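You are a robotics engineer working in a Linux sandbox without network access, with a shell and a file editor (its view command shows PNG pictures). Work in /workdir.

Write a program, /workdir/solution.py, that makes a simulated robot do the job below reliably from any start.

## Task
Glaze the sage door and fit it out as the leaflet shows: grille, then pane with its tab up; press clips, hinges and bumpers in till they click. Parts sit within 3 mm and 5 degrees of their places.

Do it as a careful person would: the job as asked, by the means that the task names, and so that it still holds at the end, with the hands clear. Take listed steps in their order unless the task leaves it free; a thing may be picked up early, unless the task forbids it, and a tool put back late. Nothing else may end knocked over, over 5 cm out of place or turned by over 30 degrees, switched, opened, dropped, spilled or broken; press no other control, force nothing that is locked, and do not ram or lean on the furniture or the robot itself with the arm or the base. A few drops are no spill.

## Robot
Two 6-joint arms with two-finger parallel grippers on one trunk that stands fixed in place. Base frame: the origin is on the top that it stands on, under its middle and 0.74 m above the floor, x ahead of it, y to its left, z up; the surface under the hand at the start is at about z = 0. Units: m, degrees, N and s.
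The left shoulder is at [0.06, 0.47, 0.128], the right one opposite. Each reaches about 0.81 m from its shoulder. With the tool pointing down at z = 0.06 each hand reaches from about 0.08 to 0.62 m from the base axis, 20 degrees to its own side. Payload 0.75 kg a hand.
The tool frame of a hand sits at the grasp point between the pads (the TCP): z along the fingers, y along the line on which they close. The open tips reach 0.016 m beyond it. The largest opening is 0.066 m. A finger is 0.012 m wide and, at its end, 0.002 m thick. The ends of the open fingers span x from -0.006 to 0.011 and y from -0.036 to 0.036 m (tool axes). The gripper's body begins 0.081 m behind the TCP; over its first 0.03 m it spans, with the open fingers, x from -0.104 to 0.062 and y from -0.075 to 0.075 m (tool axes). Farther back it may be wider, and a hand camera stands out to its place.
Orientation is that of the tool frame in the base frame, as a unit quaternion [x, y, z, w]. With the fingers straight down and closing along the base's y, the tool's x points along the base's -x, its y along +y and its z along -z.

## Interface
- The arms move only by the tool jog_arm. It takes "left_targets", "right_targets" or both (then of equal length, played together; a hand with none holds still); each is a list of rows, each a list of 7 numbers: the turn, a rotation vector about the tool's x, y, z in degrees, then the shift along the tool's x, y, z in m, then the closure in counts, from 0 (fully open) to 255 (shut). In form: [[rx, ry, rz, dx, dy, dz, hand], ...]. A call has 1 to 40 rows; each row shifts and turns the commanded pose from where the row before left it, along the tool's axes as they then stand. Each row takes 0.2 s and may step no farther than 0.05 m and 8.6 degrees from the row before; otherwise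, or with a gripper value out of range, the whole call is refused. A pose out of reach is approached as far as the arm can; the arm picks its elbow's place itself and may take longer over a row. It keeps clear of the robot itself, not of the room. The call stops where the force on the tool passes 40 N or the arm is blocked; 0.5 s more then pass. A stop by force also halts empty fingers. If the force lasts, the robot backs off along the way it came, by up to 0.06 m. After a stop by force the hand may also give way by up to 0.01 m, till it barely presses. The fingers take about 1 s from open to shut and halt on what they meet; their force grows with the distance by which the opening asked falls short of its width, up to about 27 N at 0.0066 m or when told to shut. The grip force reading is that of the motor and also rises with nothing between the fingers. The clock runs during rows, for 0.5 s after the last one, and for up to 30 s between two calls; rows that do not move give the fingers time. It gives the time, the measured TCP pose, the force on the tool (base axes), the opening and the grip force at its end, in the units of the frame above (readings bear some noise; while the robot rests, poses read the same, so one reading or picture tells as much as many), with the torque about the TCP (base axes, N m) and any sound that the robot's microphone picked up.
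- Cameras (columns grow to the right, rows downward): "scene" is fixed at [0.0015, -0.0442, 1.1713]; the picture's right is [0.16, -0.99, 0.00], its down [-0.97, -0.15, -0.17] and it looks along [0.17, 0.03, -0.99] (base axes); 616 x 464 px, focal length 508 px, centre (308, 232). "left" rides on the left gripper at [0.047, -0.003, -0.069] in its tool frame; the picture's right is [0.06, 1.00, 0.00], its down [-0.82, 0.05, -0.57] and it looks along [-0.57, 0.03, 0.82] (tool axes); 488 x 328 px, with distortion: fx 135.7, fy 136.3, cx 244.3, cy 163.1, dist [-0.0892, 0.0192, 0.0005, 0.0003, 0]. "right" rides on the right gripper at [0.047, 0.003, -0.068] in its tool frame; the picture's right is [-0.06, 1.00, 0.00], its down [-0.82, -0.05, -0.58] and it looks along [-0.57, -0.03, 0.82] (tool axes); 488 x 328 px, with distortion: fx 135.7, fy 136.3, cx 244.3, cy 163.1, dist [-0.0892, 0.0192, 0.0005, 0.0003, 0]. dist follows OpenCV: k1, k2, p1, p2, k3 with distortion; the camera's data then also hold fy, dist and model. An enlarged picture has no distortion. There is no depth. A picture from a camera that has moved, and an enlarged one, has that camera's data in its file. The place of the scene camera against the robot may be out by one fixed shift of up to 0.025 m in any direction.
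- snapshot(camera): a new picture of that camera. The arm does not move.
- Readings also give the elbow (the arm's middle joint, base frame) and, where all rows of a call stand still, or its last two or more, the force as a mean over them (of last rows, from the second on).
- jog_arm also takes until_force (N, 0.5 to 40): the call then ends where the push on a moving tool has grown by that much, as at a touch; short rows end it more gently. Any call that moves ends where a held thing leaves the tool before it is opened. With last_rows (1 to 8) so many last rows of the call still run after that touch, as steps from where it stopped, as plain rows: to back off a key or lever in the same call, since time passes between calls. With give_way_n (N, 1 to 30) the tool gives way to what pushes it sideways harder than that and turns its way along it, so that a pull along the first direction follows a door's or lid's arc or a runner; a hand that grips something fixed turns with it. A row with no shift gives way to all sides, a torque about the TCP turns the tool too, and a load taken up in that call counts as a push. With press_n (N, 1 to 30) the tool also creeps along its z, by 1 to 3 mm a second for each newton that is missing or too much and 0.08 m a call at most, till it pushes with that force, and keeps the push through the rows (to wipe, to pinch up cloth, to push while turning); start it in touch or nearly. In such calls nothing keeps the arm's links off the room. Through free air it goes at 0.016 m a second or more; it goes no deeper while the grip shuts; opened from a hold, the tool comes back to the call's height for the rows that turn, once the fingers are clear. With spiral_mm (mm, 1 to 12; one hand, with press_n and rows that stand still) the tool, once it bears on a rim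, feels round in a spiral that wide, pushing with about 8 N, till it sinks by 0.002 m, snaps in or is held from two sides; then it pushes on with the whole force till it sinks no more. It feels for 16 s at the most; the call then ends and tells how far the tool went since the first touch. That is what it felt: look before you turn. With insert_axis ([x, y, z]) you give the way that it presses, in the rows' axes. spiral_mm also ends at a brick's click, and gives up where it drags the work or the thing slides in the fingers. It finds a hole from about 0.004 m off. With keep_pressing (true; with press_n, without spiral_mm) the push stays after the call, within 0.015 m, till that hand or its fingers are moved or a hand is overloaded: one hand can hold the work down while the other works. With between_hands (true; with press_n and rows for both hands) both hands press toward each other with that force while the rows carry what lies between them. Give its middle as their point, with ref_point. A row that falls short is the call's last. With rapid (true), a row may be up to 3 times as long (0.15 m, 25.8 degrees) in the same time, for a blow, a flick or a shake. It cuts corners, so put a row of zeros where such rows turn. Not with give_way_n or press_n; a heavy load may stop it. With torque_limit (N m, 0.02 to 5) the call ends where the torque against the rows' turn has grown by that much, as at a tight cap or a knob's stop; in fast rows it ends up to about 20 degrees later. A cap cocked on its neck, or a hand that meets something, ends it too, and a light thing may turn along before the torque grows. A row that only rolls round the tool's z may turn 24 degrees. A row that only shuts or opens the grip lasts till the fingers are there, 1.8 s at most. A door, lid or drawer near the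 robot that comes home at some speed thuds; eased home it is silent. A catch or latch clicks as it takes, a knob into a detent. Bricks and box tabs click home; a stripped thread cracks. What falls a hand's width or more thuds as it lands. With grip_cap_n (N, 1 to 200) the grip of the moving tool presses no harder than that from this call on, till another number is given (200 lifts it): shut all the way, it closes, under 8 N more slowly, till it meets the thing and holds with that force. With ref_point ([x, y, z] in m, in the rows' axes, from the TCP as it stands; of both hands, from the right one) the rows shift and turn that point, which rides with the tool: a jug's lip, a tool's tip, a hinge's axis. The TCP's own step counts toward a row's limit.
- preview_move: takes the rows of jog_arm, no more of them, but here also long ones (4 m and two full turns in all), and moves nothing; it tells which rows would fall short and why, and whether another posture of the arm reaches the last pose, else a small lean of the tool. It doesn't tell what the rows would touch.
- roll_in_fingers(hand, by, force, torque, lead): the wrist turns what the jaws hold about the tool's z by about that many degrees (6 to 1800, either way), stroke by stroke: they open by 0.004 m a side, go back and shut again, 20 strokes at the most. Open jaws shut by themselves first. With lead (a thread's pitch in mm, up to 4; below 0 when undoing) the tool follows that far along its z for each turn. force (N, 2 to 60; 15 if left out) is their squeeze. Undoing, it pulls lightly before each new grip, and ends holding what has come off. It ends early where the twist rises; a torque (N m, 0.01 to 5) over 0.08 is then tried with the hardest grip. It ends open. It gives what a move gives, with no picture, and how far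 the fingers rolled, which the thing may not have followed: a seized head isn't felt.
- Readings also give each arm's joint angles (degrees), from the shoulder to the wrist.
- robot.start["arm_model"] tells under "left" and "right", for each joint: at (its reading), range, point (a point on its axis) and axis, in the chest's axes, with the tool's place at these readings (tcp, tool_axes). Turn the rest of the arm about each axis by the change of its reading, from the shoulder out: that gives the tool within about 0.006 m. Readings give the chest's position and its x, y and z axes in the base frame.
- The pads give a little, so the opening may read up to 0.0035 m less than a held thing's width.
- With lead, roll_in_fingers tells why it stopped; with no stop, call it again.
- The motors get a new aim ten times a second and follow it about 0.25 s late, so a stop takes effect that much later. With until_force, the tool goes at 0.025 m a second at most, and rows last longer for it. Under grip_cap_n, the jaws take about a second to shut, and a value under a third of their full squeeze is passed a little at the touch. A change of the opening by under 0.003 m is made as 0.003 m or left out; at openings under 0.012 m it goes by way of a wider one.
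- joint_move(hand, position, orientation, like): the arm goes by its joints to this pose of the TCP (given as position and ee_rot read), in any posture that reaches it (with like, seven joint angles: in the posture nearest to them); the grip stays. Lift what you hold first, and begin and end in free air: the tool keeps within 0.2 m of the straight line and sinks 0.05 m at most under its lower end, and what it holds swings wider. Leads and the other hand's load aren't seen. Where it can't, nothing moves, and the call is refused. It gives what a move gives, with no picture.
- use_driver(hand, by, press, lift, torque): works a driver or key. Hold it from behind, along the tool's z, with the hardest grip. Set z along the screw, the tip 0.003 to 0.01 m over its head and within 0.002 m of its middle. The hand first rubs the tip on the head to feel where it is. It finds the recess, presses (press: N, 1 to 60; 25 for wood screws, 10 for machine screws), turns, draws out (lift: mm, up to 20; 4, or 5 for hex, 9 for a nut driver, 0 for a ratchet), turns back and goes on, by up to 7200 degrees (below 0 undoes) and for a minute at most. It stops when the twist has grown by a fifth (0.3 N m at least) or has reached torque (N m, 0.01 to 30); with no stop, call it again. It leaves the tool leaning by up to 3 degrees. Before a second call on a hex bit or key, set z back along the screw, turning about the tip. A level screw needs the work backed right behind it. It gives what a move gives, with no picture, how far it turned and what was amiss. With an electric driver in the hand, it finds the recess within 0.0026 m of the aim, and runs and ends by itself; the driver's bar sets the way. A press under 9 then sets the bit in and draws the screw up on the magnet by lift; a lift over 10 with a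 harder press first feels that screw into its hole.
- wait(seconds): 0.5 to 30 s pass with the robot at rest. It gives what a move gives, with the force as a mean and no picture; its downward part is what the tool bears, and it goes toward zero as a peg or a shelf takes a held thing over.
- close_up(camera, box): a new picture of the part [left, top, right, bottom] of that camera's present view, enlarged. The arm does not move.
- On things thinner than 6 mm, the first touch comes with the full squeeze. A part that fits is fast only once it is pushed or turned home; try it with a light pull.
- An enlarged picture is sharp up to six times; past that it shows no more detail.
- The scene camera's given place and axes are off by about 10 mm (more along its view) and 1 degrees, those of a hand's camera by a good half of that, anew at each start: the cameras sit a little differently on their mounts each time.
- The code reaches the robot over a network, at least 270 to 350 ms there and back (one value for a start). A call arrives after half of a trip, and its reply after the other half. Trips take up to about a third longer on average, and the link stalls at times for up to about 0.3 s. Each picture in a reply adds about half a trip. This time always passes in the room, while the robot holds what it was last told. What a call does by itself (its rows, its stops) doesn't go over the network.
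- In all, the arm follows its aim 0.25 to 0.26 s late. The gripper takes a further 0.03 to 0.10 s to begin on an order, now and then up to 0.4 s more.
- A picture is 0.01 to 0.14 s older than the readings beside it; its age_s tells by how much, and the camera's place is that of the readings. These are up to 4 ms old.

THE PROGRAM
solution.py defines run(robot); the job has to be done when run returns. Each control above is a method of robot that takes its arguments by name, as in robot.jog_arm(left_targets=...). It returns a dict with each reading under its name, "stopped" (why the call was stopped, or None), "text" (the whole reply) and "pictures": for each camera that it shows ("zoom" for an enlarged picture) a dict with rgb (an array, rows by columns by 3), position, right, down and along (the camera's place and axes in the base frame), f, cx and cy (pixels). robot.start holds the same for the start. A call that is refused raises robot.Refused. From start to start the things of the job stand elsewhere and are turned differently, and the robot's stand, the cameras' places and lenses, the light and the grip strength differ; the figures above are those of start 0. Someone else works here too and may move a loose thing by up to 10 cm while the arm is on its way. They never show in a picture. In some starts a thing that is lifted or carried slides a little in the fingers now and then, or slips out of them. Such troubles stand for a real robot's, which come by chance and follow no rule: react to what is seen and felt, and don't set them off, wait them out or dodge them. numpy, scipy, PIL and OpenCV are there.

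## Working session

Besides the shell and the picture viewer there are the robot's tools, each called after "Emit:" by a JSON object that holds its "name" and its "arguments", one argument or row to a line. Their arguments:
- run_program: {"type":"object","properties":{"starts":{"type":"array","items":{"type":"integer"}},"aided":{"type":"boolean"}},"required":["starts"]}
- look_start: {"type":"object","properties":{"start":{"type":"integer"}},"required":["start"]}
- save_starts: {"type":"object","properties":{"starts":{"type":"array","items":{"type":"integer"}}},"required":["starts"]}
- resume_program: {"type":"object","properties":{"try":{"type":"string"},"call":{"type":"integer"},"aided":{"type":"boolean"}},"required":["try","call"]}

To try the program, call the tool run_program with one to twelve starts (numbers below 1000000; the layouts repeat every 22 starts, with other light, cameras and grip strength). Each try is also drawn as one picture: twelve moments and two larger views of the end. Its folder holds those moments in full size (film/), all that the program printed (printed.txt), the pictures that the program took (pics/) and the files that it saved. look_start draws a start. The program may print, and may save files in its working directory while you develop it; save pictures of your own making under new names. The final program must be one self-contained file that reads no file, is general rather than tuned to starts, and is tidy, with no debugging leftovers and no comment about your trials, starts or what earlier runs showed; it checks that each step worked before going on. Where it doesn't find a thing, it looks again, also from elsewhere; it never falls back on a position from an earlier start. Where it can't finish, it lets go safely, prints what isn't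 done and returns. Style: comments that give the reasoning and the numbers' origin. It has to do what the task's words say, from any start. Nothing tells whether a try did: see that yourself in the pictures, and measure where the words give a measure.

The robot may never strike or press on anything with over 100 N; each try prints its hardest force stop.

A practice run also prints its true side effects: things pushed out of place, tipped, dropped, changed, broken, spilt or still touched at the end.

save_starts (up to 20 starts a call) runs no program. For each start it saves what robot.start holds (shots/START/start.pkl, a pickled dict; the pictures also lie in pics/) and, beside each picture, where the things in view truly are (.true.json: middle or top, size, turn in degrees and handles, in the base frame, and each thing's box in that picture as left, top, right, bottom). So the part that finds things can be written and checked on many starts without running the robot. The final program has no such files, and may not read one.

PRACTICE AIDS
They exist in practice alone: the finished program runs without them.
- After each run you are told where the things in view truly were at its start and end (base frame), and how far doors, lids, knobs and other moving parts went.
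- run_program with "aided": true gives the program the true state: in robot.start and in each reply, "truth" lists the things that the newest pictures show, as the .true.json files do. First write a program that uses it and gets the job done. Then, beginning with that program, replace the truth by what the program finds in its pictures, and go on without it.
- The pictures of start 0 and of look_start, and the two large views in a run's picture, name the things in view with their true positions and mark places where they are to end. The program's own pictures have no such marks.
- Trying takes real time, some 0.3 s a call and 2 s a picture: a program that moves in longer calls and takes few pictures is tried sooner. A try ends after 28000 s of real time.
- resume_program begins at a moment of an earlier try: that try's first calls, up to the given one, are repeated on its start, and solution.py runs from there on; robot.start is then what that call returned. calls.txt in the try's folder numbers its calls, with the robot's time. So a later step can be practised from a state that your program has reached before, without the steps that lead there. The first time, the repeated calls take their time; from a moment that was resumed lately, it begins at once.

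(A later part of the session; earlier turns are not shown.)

```bash
cd /workdir && ls -la . src tmp runs | head -150 && wc -l src/*.py *.py
```

```text
.:
total 184
drwxr-xr-x  8 agent agent  4096 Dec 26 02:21 .
drwxr-xr-x 22 root  root   4096 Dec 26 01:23 ..
-rw-r--r--  1 agent agent   242 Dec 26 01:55 build.py
-rw-r--r--  1 agent agent  2804 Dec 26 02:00 dev.py
-rw-r--r--  1 agent agent   464 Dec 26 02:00 exp1.py
-rw-r--r--  1 agent agent  1698 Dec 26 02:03 exp2.py
-rw-r--r--  1 agent agent  1540 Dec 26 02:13 exp3.py
-rw-r--r--  1 agent agent  1275 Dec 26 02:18 exp4.py
-rw-r--r--  1 agent agent  1515 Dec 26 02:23 exp5.py
-rw-r--r--  1 agent agent  2664 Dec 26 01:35 exp_cal.py
-rw-r--r--  1 agent agent  1984 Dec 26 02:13 exph.py
-rw-r--r--  1 agent agent 45501 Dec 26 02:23 lib.py
-rw-r--r--  1 agent agent   747 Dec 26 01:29 mont.py
drwxr-xr-x  2 agent agent  4096 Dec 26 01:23 pics
drwxr-xr-x 21 agent agent  4096 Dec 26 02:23 runs
drwxr-xr-x 24 agent agent  4096 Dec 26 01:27 shots
-rw-r--r--  1 agent agent   585 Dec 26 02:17 show.py
-rw-r--r--  1 agent agent 51810 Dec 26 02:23 solution.py
drwxr-xr-x  2 agent agent  4096 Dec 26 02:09 src
drwxr-xr-x  3 agent agent  4096 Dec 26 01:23 start0
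drwxr-xr-x  2 agent agent  4096 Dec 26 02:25 tmp
-rw-r--r--  1 agent agent  2938 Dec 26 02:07 vw.py

runs:
total 84
drwxr-xr-x 21 agent agent 4096 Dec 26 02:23 .
drwxr-xr-x  8 agent agent 4096 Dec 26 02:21 ..
drwxr-xr-x  3 agent agent 4096 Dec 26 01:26 002_start1
drwxr-xr-x  4 agent agent 4096 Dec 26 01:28 004_start12
drwxr-xr-x  4 agent agent 4096 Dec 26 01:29 005_start12
drwxr-xr-x  4 agent agent 4096 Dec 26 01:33 006_start12
drwxr-xr-x  4 agent agent 4096 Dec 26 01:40 007_start12
drwxr-xr-x  4 agent agent 4096 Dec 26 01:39 007_start14
drwxr-xr-x  4 agent agent 4096 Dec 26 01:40 007_start9
drwxr-xr-x  4 agent agent 4096 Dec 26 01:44 008_start9
drwxr-xr-x  4 agent agent 4096 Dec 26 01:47 009_start9
drwxr-xr-x  4 agent agent 4096 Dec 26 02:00 010_start0
drwxr-xr-x  4 agent agent 4096 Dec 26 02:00 010_start16
drwxr-xr-x  4 agent agent 4096 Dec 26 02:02 011_start16
drwxr-xr-x  4 agent agent 4096 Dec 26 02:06 012_start16
drwxr-xr-x  4 agent agent 4096 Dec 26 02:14 013_start16
drwxr-xr-x  4 agent agent 4096 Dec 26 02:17 014_start16
drwxr-xr-x  3 agent agent 4096 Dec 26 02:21 015_start16
drwxr-xr-x  3 agent agent 4096 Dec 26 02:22 016_start16
drwxr-xr-x  3 agent agent 4096 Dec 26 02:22 017_start16
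drwxr-xr-x  3 agent agent 4096 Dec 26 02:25 018_start16

src:
total 68
drwxr-xr-x 2 agent agent  4096 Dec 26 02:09 .
drwxr-xr-x 8 agent agent  4096 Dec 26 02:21 ..
-rw-r--r-- 1 agent agent  2431 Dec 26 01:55 a_geometry.py
-rw-r--r-- 1 agent agent  6957 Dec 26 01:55 b_fit.py
-rw-r--r-- 1 agent agent  4111 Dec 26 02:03 c_door.py
-rw-r--r-- 1 agent agent  5079 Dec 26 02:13 ca_shapes.py
-rw-r--r-- 1 agent agent  2439 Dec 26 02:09 d_room.py
-rw-r--r-- 1 agent agent 16143 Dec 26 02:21 e_arm.py
-rw-r--r-- 1 agent agent  3755 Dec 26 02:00 f_calibration.py
-rw-r--r-- 1 agent agent  4586 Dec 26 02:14 g_cell.py

tmp:
total 19644
drwxr-xr-x 2 agent agent    4096 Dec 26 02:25 .
drwxr-xr-x 8 agent agent    4096 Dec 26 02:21 ..
-rw-r--r-- 1 agent agent 1330268 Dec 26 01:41 007_start12.pkl
-rw-r--r-- 1 agent agent 1349182 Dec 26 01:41 007_start14.pkl
-rw-r--r-- 1 agent agent 1381725 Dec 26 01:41 007_start9.pkl
-rw-r--r-- 1 agent agent 2240686 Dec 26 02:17 a.png
-rw-r--r-- 1 agent agent     719 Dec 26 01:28 alltruth.py
-rw-r--r-- 1 agent agent 2372025 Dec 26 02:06 b.png
-rw-r--r-- 1 agent agent 1368467 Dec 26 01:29 c.png
-rw-r--r-- 1 agent agent    1696 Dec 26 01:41 calfit.py
-rw-r--r-- 1 agent agent     791 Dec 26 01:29 cams.py
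-rw-r--r-- 1 agent agent    1755 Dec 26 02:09 dims.py
-rw-r--r-- 1 agent agent     924 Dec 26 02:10 dims2.py
-rw-r--r-- 1 agent agent    1982 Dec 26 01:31 doorgeo.py
-rw-r--r-- 1 agent agent    3558 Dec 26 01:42 errmodel.py
-rw-r--r-- 1 agent agent     809 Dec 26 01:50 fing.py
-rw-r--r-- 1 agent agent     876 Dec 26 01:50 fing2.py
-rw-r--r-- 1 agent agent    3379 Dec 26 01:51 fing3.py
-rw-r--r-- 1 agent agent     256 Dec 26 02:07 hingeA.npy
-rw-r--r-- 1 agent agent     849 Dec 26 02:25 keep.py
-rw-r--r-- 1 agent agent    1205 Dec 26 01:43 lag.py
-rw-r--r-- 1 agent agent     654 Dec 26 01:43 lag2.py
-rw-r--r-- 1 agent agent 2780125 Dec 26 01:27 m0.png
-rw-r--r-- 1 agent agent 2759356 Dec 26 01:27 m1.png
-rw-r--r-- 1 agent agent 2622538 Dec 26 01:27 m2.png
-rw-r--r-- 1 agent agent 1787527 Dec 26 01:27 m3.png
-rw-r--r-- 1 agent agent     941 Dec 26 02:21 pos.py
-rw-r--r-- 1 agent agent    1327 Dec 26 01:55 test_cal.py
-rw-r--r-- 1 agent agent   19788 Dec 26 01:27 truth.txt
-rw-r--r-- 1 agent agent    3787 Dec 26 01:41 vis0.py
    99 src/a_geometry.py
   139 src/b_fit.py
    89 src/c_door.py
    87 src/ca_shapes.py
    47 src/d_room.py
   301 src/e_arm.py
    76 src/f_calibration.py
   102 src/g_cell.py
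     7 build.py
    44 dev.py
    11 exp1.py
    27 exp2.py
    24 exp3.py
    20 exp4.py
    28 exp5.py
    48 exp_cal.py
    26 exph.py
   940 lib.py
    13 mont.py
    14 show.py
  1044 solution.py
    40 vw.py
  3226 total
```

```bash
cd /workdir && cat build.py && cat src/a_geometry.py src/b_fit.py src/c_door.py
```

```text
import sys,glob
parts=sorted(glob.glob('src/*.py'))
s=''.join(open(p).read() for p in parts)
open('lib.py','w').write(s)
for extra in sys.argv[1:]: s+='\n\n'+open(extra).read()
open('solution.py','w').write(s)
compile(s,'solution.py','exec')
import cv2
import numpy as np

X, Y, Z = np.eye(3)
DOWN = np.diag([-1.0, 1.0, -1.0])      # tool axes with the fingers straight down


class Trouble(Exception):
    """A step did not work; the text says what was seen or felt."""


# ---------------------------------------------------------------- geometry
# Poses are 4 x 4 matrices. Lengths are in m; angles are in radians unless named degrees.

def rot(vector):
    return cv2.Rodrigues(np.asarray(vector, float))[0]


def rotvec(R):
    half = np.array([R[2, 1] - R[1, 2], R[0, 2] - R[2, 0], R[1, 0] - R[0, 1]]) / 2
    if np.trace(R) > 2.999:             # OpenCV rounds tiny turns to nothing
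        return half
    return cv2.Rodrigues(np.ascontiguousarray(R))[0].ravel()


def pose(R=np.eye(3), p=(0, 0, 0)):
    T = np.eye(4)
    T[:3, :3], T[:3, 3] = R, p
    return T


def shift(*p):
    return pose(p=np.ravel(p))


def turn(axis, degrees):
    return pose(rot(np.asarray(axis) * np.radians(degrees)))


def inv(T):
    return pose(T[:3, :3].T, -T[:3, :3].T @ T[:3, 3])


def apply(T, points):
    return np.asarray(points) @ T[:3, :3].T + T[:3, 3]


def stepped(T, x):
    """T shifted by x[:3] and turned by x[3:], both in its own axes."""
    return T @ pose(rot(x[3:]), x[:3])


def step_between(A, B):
    """The x for which stepped(A, x) is B."""
    D = inv(A) @ B
    return np.r_[D[:3, 3], rotvec(D[:3, :3])]


def blend(A, B, share):
    return stepped(A, step_between(A, B) * share)


def norm(v):
    return float(np.linalg.norm(v))


def unit(v):
    return np.asarray(v, float) / max(norm(v), 1e-12)


def cross(a, b):
    return np.array([a[1] * b[2] - a[2] * b[1], a[2] * b[0] - a[0] * b[2], a[0] * b[1] - a[1] * b[0]])


def angle_about(axis, a, b):
    """The turn about axis that takes a toward b."""
    return np.arctan2(axis @ cross(a, b), a @ b - (a @ axis) * (b @ axis))


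def degrees_between(a, b):
    return float(np.degrees(np.arccos(np.clip(unit(a) @ unit(b), -1, 1))))


def heading(v):
    return float(np.degrees(np.arctan2(v[1], v[0])))


def wrapped(a):
    return (a + np.pi) % (2 * np.pi) - np.pi


def spread(mm, degrees):
    """Standard deviations of a pose (3 shifts, 3 turns), from mm and degrees."""
    return np.r_[np.broadcast_to(mm, 3) / 1000.0, np.radians(np.broadcast_to(degrees, 3))]


def quaternion_matrix(q):
    q = unit(q) * (1 if q[3] >= 0 else -1)
    return rot(unit(q[:3]) * 2 * np.arctan2(norm(q[:3]), q[3]))


# ---------------------------------------------------------------- pictures and edge fitting

class View:
    """An enlarged, hence undistorted, picture with the pose of its camera."""

    def __init__(self, picture, camera):
        self.rgb = cv2.GaussianBlur(picture["rgb"].astype(np.float32), (0, 0), 0.6)
        self.f = picture["f"]
        self.centre = np.array([picture["cx"], picture["cy"]]) - 0.5
        self.camera = camera
        self.hidden = np.zeros(self.rgb.shape[:2], np.uint8)    # 1 where the fingers or a load block the view

    def pixels(self, points, T=np.eye(4)):
        """Where points of a thing at pose T show in the picture."""
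        q = apply(inv(self.camera) @ T, points)
        return q[..., :2] / np.maximum(q[..., 2:], 1e-3) * self.f + self.centre

    def on_level(self, pixel, z):
        """The point at height z that a pixel shows."""
        ray = self.camera[:3, :3] @ np.r_[(np.asarray(pixel) - self.centre) / self.f, 1]
        return self.camera[:3, 3] + ray * (z - self.camera[2, 3]) / min(ray[2], -1e-3)

    def sample(self, image, uv):
        uv = np.clip(uv, -9e3, 9e3).astype(np.float32)
        return cv2.remap(image, uv[..., 0], uv[..., 1], cv2.INTER_LINEAR, borderMode=cv2.BORDER_REPLICATE)

    def shows(self, uv, margin=2):
        rows, columns = self.hidden.shape
        inside = (uv > margin).all(-1) & (uv < [columns - 1 - margin, rows - 1 - margin]).all(-1)
        at = np.where(inside[..., None], uv, 0).round().astype(int)
        return inside & (self.hidden[at[..., 1], at[..., 0]] == 0)

    def outline(self, points, T=np.eye(4), grow=0):
        """A mask of the convex outline of some points."""
        mask = np.zeros_like(self.hidden)
        hull = cv2.convexHull(np.clip(self.pixels(points, T), -9e3, 9e3).round().astype(np.int32))
        cv2.fillConvexPoly(mask, hull, 1)
        if grow:
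            cv2.polylines(mask, [hull], True, 1, 2 * grow)
        return mask

    def hide(self, points, T=np.eye(4), grow=3):
        self.hidden |= self.outline(points, T, grow)

    def top_view(self, image, centre, half, cell):
        """The level plane through centre, laid flat with rows along x; and where that is seen."""
        x, y = (np.arange(-h, h + cell / 2, cell) for h in half)
        grid = np.stack(np.meshgrid(x, y, [0.0], indexing="ij"), -1)[:, :, 0] + centre
        uv = self.pixels(grid)
        return self.sample(image, uv), self.shows(uv), grid


def line(a, b, gap=0.003):
    """Points along an edge, each with the edge's direction: rows of 6 numbers."""
    a, b = np.array(a, float), np.array(b, float)
    count = max(2, round(norm(b - a) / gap))
    share = (np.arange(count)[:, None] + 0.5) / count
    return np.hstack([a + share * (b - a), np.tile(unit(b - a), (count, 1))])


def ring(centre, radius, count):
    a = (np.arange(count) + 0.5) * 2 * np.pi / count
    return np.c_[centre + radius * np.c_[np.cos(a), np.sin(a), 0 * a], -np.sin(a), np.cos(a), 0 * a]


def sides(hx, hy, z, centre=(0, 0), gap=0.004):
    """The four edges of a level rectangle, anticlockwise from the one that faces +x."""
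    corners = [(centre[0] + a * hx, centre[1] + b * hy, z) for a, b in ((1, -1), (1, 1), (-1, 1), (-1, -1))]
    return [line(corners[k], corners[(k + 1) % 4], gap) for k in range(4)]


class Fit:
    """A fitted pose, its information matrix, and the share and count of edge points that agree."""

    def __init__(self, T, information=np.zeros((6, 6)), share=0.0, count=0):
        self.T, self.information, self.share, self.count = T, information, share, count


def edges_near(view, image, edges, T, reach, least):
    """Looks across each edge of a model for brightness steps within reach pixels.

    A colour image gives steps of any kind; a one-channel image only rises toward the inside of
    an anticlockwise outline. Returns the points, their pixels and normals, and each step's
    offset and strength."""
    uv = view.pixels(edges[:, :3], T)
    along = view.pixels(edges[:, :3] + 1e-4 * edges[:, 3:], T) - uv
    normal = along[:, ::-1] * [1, -1] / (np.linalg.norm(along, axis=1, keepdims=True) + 1e-12)
    seen = view.shows(uv)
    points, uv, normal = edges[seen, :3], uv[seen], normal[seen]
    if len(points) < 4:
        return None
    offsets = np.arange(-reach - 1, reach + 1.01, 0.5)
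    path = uv[:, None] + offsets[:, None] * normal[:, None]
    profile = view.sample(image, path)
    slope = profile[:, 2:] - profile[:, :-2]
    if image.ndim == 3:
        slope = np.linalg.norm(slope, axis=2)
    a, b, c = slope[:, :-2], slope[:, 1:-1], slope[:, 2:]
    peak = (b > a) & (b >= c) & (b > least) & view.shows(path[:, 2:-2], 1)
    where = offsets[2:-2] + peak * 0.25 * (a - c) / np.minimum(a - 2 * b + c, -1e-6)
    return points, uv, normal, where, np.where(peak, np.minimum(b, 8 * least), 0)


def fit_edges(views, model, T, prior, reaches, feature=None, least=4.0, expected=None):
    """Moves pose T till the edges of model(eye) lie on steps in the views.

    prior holds the standard deviations about the expected pose. The search narrows through
    reaches (pixels); stray steps get little weight (Cauchy), and as neighbouring points share
    their errors, four count as one."""
    expected = T if expected is None else expected
    stiffness = np.diag(1 / prior ** 2)
    images = [feature(view) if feature else view.rgb for view in views]
    for reach in reaches:
        found = [(view, edges_near(view, image, model(apply(inv(T), view.camera[:3, 3])), T, reach, least))
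                 for view, image in zip(views, images)]
        found = [(view, *steps) for view, steps in found if steps]
        if not found:
            return Fit(T)
        for _ in range(3):
            information, pull, agree = np.zeros((6, 6)), np.zeros(6), []
            for view, points, uv, normal, where, strength in found:
                relative = inv(view.camera) @ T
                q = apply(relative, points)
                off = where - ((view.pixels(points, T) - uv) * normal).sum(1)[:, None]
                merit = strength * np.exp(-0.5 * (off / (0.6 * reach)) ** 2)
                hit = merit.max(1) > 0
                off = off[np.arange(len(off)), merit.argmax(1)] * hit
                per_metre = np.c_[normal, -(normal * q[:, :2]).sum(1) / q[:, 2]] * view.f / q[:, 2:]
                per_metre = per_metre @ relative[:3, :3]
                J = np.c_[per_metre, np.cross(points, per_metre)]
                weight = hit / (1 + (off / max(0.3, reach / 4)) ** 2) / max(0.3, reach / 3) ** 2 / 4
                information += J.T @ (J * weight[:, None])
                pull += J.T @ (weight * off)
                agree.append(hit & (abs(off) < max(0.8, reach / 2)))
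            T = stepped(T, np.linalg.solve(information + stiffness, pull - stiffness @ step_between(expected, T)))
    agree = np.concatenate(agree)
    return Fit(T, information, float(agree.mean()), int(agree.sum()))


# ---------------------------------------------------------------- the door
# Measured in close-ups. Origin: the middle of its upper face; x runs toward the hinge side.

DOOR_TOP = 0.050                        # its upper face over the table
DOOR_HALF = (0.120, 0.165)
DOOR_THICK = 0.020
REBATE_HALF = (0.0728, 0.1178)
REBATE_DEEP = 0.012
WINDOW_HALF = (0.0648, 0.1098)
JIG_HALF = (0.146, 0.191)
CLIP_HOLES = [(0.0795, 0.0), (0.0, 0.1245), (0.0, -0.1245), (-0.0795, 0.0)]
CUP_HOLES = [(0.0975, 0.100), (0.0975, -0.100)]
BUMPER_HOLES = [(-0.103, 0.148), (-0.103, -0.148)]
DOOR_FACE = np.vstack(
    sides(*DOOR_HALF, 0) + sides(*REBATE_HALF, 0)
    + sides(0.011, 0.025, 0, (-0.100, -0.055))                                   # the blue label
    + [ring((*c, 0), 0.0029, 12) for c in CLIP_HOLES] + [ring((*c, 0), 0.0025, 12) for c in BUMPER_HOLES]
    + [ring((*c, 0), 0.0177, 24) for c in CUP_HOLES]
    + [ring((0.088, c[1] + side, 0), 0.0042, 12) for c in CUP_HOLES for side in (-0.024, 0.024)])


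def door_face(eye):
    return DOOR_FACE


def door_outline(eye):
    """The border of all that is green, which takes in whichever walls face the eye."""
    edges = []
    for k, out in enumerate((X, Y, -X, -Y)):
        far = eye @ out
        edges.append(sides(*DOOR_HALF, -DOOR_THICK if far > DOOR_HALF[k % 2] else 0)[k])
        if far < WINDOW_HALF[k % 2]:
            inner = sides(*WINDOW_HALF, -DOOR_THICK)[k]
        elif (far - REBATE_HALF[k % 2]) * REBATE_DEEP > eye[2] * (REBATE_HALF[0] - WINDOW_HALF[0]):
            inner = sides(*REBATE_HALF, 0)[k]
        else:
            inner = sides(*WINDOW_HALF, -REBATE_DEEP)[k]
        edges.append(inner * [1, 1, 1, -1, -1, -1])
    return np.vstack(edges)


def sage(view):
    """0 to 100: greener than wood (redder) and than the table (bluer)."""
    r, g, b = cv2.split(view.rgb)
    green = np.minimum((g - r) / (g + r + 10) + 0.03, (g - b) / (g + b + 10) - 0.02)
    return cv2.GaussianBlur(np.clip(green * 20, 0, 1) * 100, (0, 0), 1)


def search_frame(view, image, inside, guess, reach, turns, cell=0.004):
    """Slides and turns a flat pattern over a view of the level of pose guess.

    inside(x, y) is +1 where the image should be 100, -1 where it should be 0, else 0.
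    Returns the best pose and its score, which is 1 for a full match."""
    size = 0.24
    flat, seen, grid = view.top_view(image, guess[:3, 3], np.add(reach, [size, size]), cell)
    flat = ((flat / 50 - 1) * seen).astype(np.float32)
    steps = round(size / cell)
    x, y = np.meshgrid(*[np.arange(-steps, steps + 1) * cell] * 2, indexing="ij")
    best = (guess, -1.0)
    for degrees in turns:
        R = turn(Z, degrees + heading(guess[:3, 0]))[:3, :3]
        pattern = inside(R[0, 0] * x + R[1, 0] * y, R[0, 1] * x + R[1, 1] * y).astype(np.float32)
        pattern = np.where(pattern > 0, 0.5 / (pattern > 0).sum(), 0.5 * pattern / (pattern < 0).sum())
        score = cv2.matchTemplate(flat, pattern.astype(np.float32), cv2.TM_CCORR)
        i, j = np.unravel_index(score.argmax(), score.shape)
        if score[i, j] > best[1]:
            best = (pose(R, grid[i + steps, j + steps]), float(score[i, j]))
    return best


def door_pattern(x, y):
    def within(half, more=0.0):
        return (abs(x) < half[0] + more) & (abs(y) < half[1] + more)
    frame = within(DOOR_HALF) & ~within(WINDOW_HALF)
    return 2.0 * frame - (within(DOOR_HALF, 0.025) & ~within(WINDOW_HALF, -0.025))


def fit_door(view, guess, rough):
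    """The door's pose in a view; rough if the guess may be centimetres and degrees off."""
    fit = fit_edges([view], door_face, guess, spread(1.5, 0.4), (4, 3, 2, 1.5, 1))
    if rough and fit.share < 0.93:
        prior = spread(25, 4)
        for start in (guess, search_frame(view, sage(view), door_pattern, guess, (0.05, 0.05), range(-9, 10, 3))[0]):
            start = fit_edges([view], door_outline, start, prior, (20, 14, 10, 7, 5), sage, 10, guess).T
            other = fit_edges([view], door_face, start, prior, (4, 3, 2, 1.5, 1), expected=guess)
            fit = max(fit, other, key=lambda f: f.share)
    return fit
```

```bash
cd /workdir && cat src/ca_shapes.py src/d_room.py
```

```text
# ---------------------------------------------------------------- the parts' shapes

def box(x, y, z, rounding=0.0):
    """A box from its ranges in mm: centre, half sizes, False, and its edges.

    An edge point has 10 numbers: its place on the core inside the rounding, its direction,
    the way out of the solid, and the rounding."""
    ranges = np.array([x, y, z]) / 1000
    centre, half, r = ranges.mean(1), np.ptp(ranges, axis=1) / 2, rounding / 1000
    edges = []
    for along, a, b in ((X, Y, Z), (Y, Z, X), (Z, X, Y)):
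        for out in (a + b, a - b, b - a, -a - b):
            ends = [centre + (out + way * along) * (half - r) for way in (-1, 1)]
            if norm(ends[0] - ends[1]) > 0.003:
                points = line(*ends, max(0.002, half.max() / 30))
                edges.append(np.c_[points, np.tile([*unit(out), r], (len(points), 1))])
    return centre, half, False, np.vstack(edges)


def rod(radius, z, rounding=(0.0, 0.0), at=(0, 0)):
    """An upright cylinder, likewise, with the rounding of its lower and upper rim."""
    centre, half = np.r_[at, np.mean(z)] / 1000, np.array([radius, radius, np.ptp(z) / 2]) / 1000
    edges = []
    for way, r in zip((-1, 1), np.array(rounding) / 1000):
        points = ring(centre + way * (half[2] - r) * Z, half[0] - r, int(12 + 2.5 * radius))
        edges.append(np.c_[points, (np.cross(points[:, 3:], Z) + way * Z) / np.sqrt(2), np.full(len(points), r)])
    return centre, half, True, np.vstack(edges)


class Shape:
    """A part made of boxes and rods, with marks (edge points) on its faces."""

    def __init__(self, *solids, marks=np.zeros((0, 6))):
        self.solids, self.marks = solids, marks
        self.points = np.vstack([e[:, :3] + e[:, 6:9] * e[:, 9:] for *_, e in solids])

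    def edges(self, eye):
        """The edges and outlines that show from eye, a point in the part's frame."""
        found, owners = [self.marks], [np.full(len(self.marks), -1)]
        for k, (centre, half, is_rod, e) in enumerate(self.solids):
            # A rounded edge shows where the line of sight grazes it.
            graze = np.cross(e[:, 3:6], eye - e[:, :3])
            graze /= np.linalg.norm(graze, axis=1, keepdims=True) + 1e-12
            lean = (graze * e[:, 6:9]).sum(1, keepdims=True)
            own = [np.c_[e[:, :3] + e[:, 9:] * np.where(abs(lean) > 0.707, graze * np.sign(lean), e[:, 6:9]), e[:, 3:6]]]
            if is_rod and half[2] > 0.002 and degrees_between(eye - centre, Z) % 170 > 12:
                across = unit(cross(Z, eye - centre)) * half[0]
                own += [line(p - 0.8 * half[2] * Z, p + 0.8 * half[2] * Z, 0.001) for p in (centre - across, centre + across)]
            found.append(np.vstack(own))
            owners.append(np.full(len(found[-1]), k))
        found, owners = np.vstack(found), np.concatenate(owners)
        ray = eye - found[:, :3] + 1e-9
        hidden = np.zeros(len(found), bool)
        for k, (centre, half, is_rod, e) in enumerate(self.solids):
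            own = ((owners == k) | (owners < 0))[:, None]
            p, h = found[:, :3] - centre, np.maximum(half + np.where(own, -0.45 * e[:, 9].max() - 5e-5, 5e-5), 0)
            ends = np.array([-h - p, h - p]) / ray
            near, far = ends.min(0).max(1), ends.max(0).min(1)
            if is_rod:
                a, b = (ray[:, :2] ** 2).sum(1), (p[:, :2] * ray[:, :2]).sum(1)
                root = np.sqrt(np.maximum(b * b - a * ((p[:, :2] ** 2).sum(1) - h[:, 0] ** 2), 0))
                near, far = np.maximum(near, (-b - root) / a), np.minimum(far, (root - b) / a)
            hidden |= far > np.maximum(near, 0)
        return found[~hidden]

    def hide(self, view, T):
        for *_, e in self.solids:
            view.hide(e[:, :3] + e[:, 6:9] * e[:, 9:], T)


# All measured in close-ups from several sides, in mm. The origin of a fitting lies in the face
# that meets the door, with its stem or cup along -z; that of grille and pane in their upper face.
GRILLE = Shape(*[box((-117, 117), (y - w, y + w), (-8, 0)) for y, w in ((-67.5, 4.5), (0, 7), (67.5, 4.5))],
               *[box((x - w, x + w), (-72, 72), (-8, 0)) for x, w in ((-112.5, 4.5), (-37.7, 7), (37.7, 7), (112.5, 4.5))])
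PANE = Shape(box((-117, 117), (-72, 72), (-4, 0)), box((-18, 18), (-0.8, 0.8), (0, 26)),
             marks=np.vstack(sides(0.018, 0.024, 0.0002, gap=0.001)))
CLIP = Shape(rod(12, (0, 9), (0, 1.1)), rod(2.6, (-8.5, 0), (0.5, 0)))
BUMPER = Shape(rod(6.5, (0, 9), (0, 0.8)), rod(2.2, (-7, 0), (0.8, 0)))
HINGE = Shape(box((-4.5, 64.5), (-8.1, 8.1), (8, 23.6), 1.3), rod(17.5, (-10.7, 0.5)),
              box((-6.5, 6), (-6, 6), (-5, 12.8), 1.2),
              *[box((-18.5, -0.5), (y - 9, y + 9), (0, 1.2), 0.3) for y in (-24, 24)],
              *[rod(3.9, (-10, 0), (1, 0), (-9.5, y)) for y in (-24, 24)],
              marks=np.vstack([ring((x, 0, 0.0241), 0.0039, 14) for x in (0.024, 0.050)]
                              + [ring((-0.0095, y, 0.0018), 0.0036, 12) for y in (-0.024, 0.024)]
                              + [ring((0, 0, 0.0005), 0.0157, 40)]))


# ---------------------------------------------------------------- keeping clear

TIP = np.array([0.0035, 0.0, 0.0158])   # the middle of the fingertips in the tool frame
# The hand's shape, measured in pictures of one hand by the other's camera.
# Cuts through a finger: z, then the range of x, then the range of y from the gripping face.
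FINGER_CUTS = np.array([(0.0158, -0.0015, 0.0085, 0.0, 0.002), (-0.0242, -0.0156, 0.0163, 0.004, 0.020),
                        (-0.0550, -0.0270, 0.0300, 0.006, 0.029), (-0.0810, -0.0200, 0.0220, 0.008, 0.030)])
# Lines across the body: x, z and half their length along y. Rail, camera, and the block opposite.
BODY = np.array([(x, y, z) for x, z, half in
                 ((-36, -81, 75), (30, -81, 75), (-36, -105, 75), (30, -105, 75), (54, -72, 8), (62, -86, 8),
                  (-60, -100, 23), (-90, -87, 23), (-103, -93, 23), (-111, -118, 23), (-72, -138, 23))
                 for y in np.linspace(-half, half, 2 + half // 12)]) / 1000


def hand_shape(width):
    """Points on the outside of the hand, in the tool frame, at this opening."""
    behind = TIP[2] - np.array([0, 0.004, 0.009, 0.015, 0.022, 0.03, 0.04, 0.055, 0.075])
    cuts = np.array([np.interp(-behind, -FINGER_CUTS[:, 0], column) for column in FINGER_CUTS.T]).T
    fingers = [(x, side * (width / 2 + y), z) for z, x0, x1, *ys in cuts
               for x in (x0, (x0 + x1) / 2, x1) for y in ys for side in (-1, 1)]
    return np.vstack([fingers, BODY])


class Room:
    """What stands about, as named boxes: a pose and three half sizes each."""

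    def __init__(self):
        self.boxes = {}
        self.put("table", shift(0.3, 0, -0.5), (2, 2, 0.5))
        self.put("pole", shift(-0.02, 0, 0.5), (0.05, 0.035, 0.5))
        self.put("pole's foot", shift(0, 0, 0), (0.05, 0.05, 0.03))
        for y in (-0.47, 0.47):
            self.put(f"arm's foot {y}", shift(0.01, y, 0), (0.155, 0.105, 0.09))

    def put(self, name, T, half):
        self.boxes[name] = (inv(T), np.array(half, float))

    def gap(self, points, skip=()):
        """The least distance from the points to any box; below 0 inside one."""
        least = np.inf
        for name, (into, half) in self.boxes.items():
            if name not in skip:
                out = abs(apply(into, points)) - half
                least = min(least, (np.linalg.norm(np.maximum(out, 0), axis=1) + np.minimum(out.max(1), 0)).min())
        return least
```

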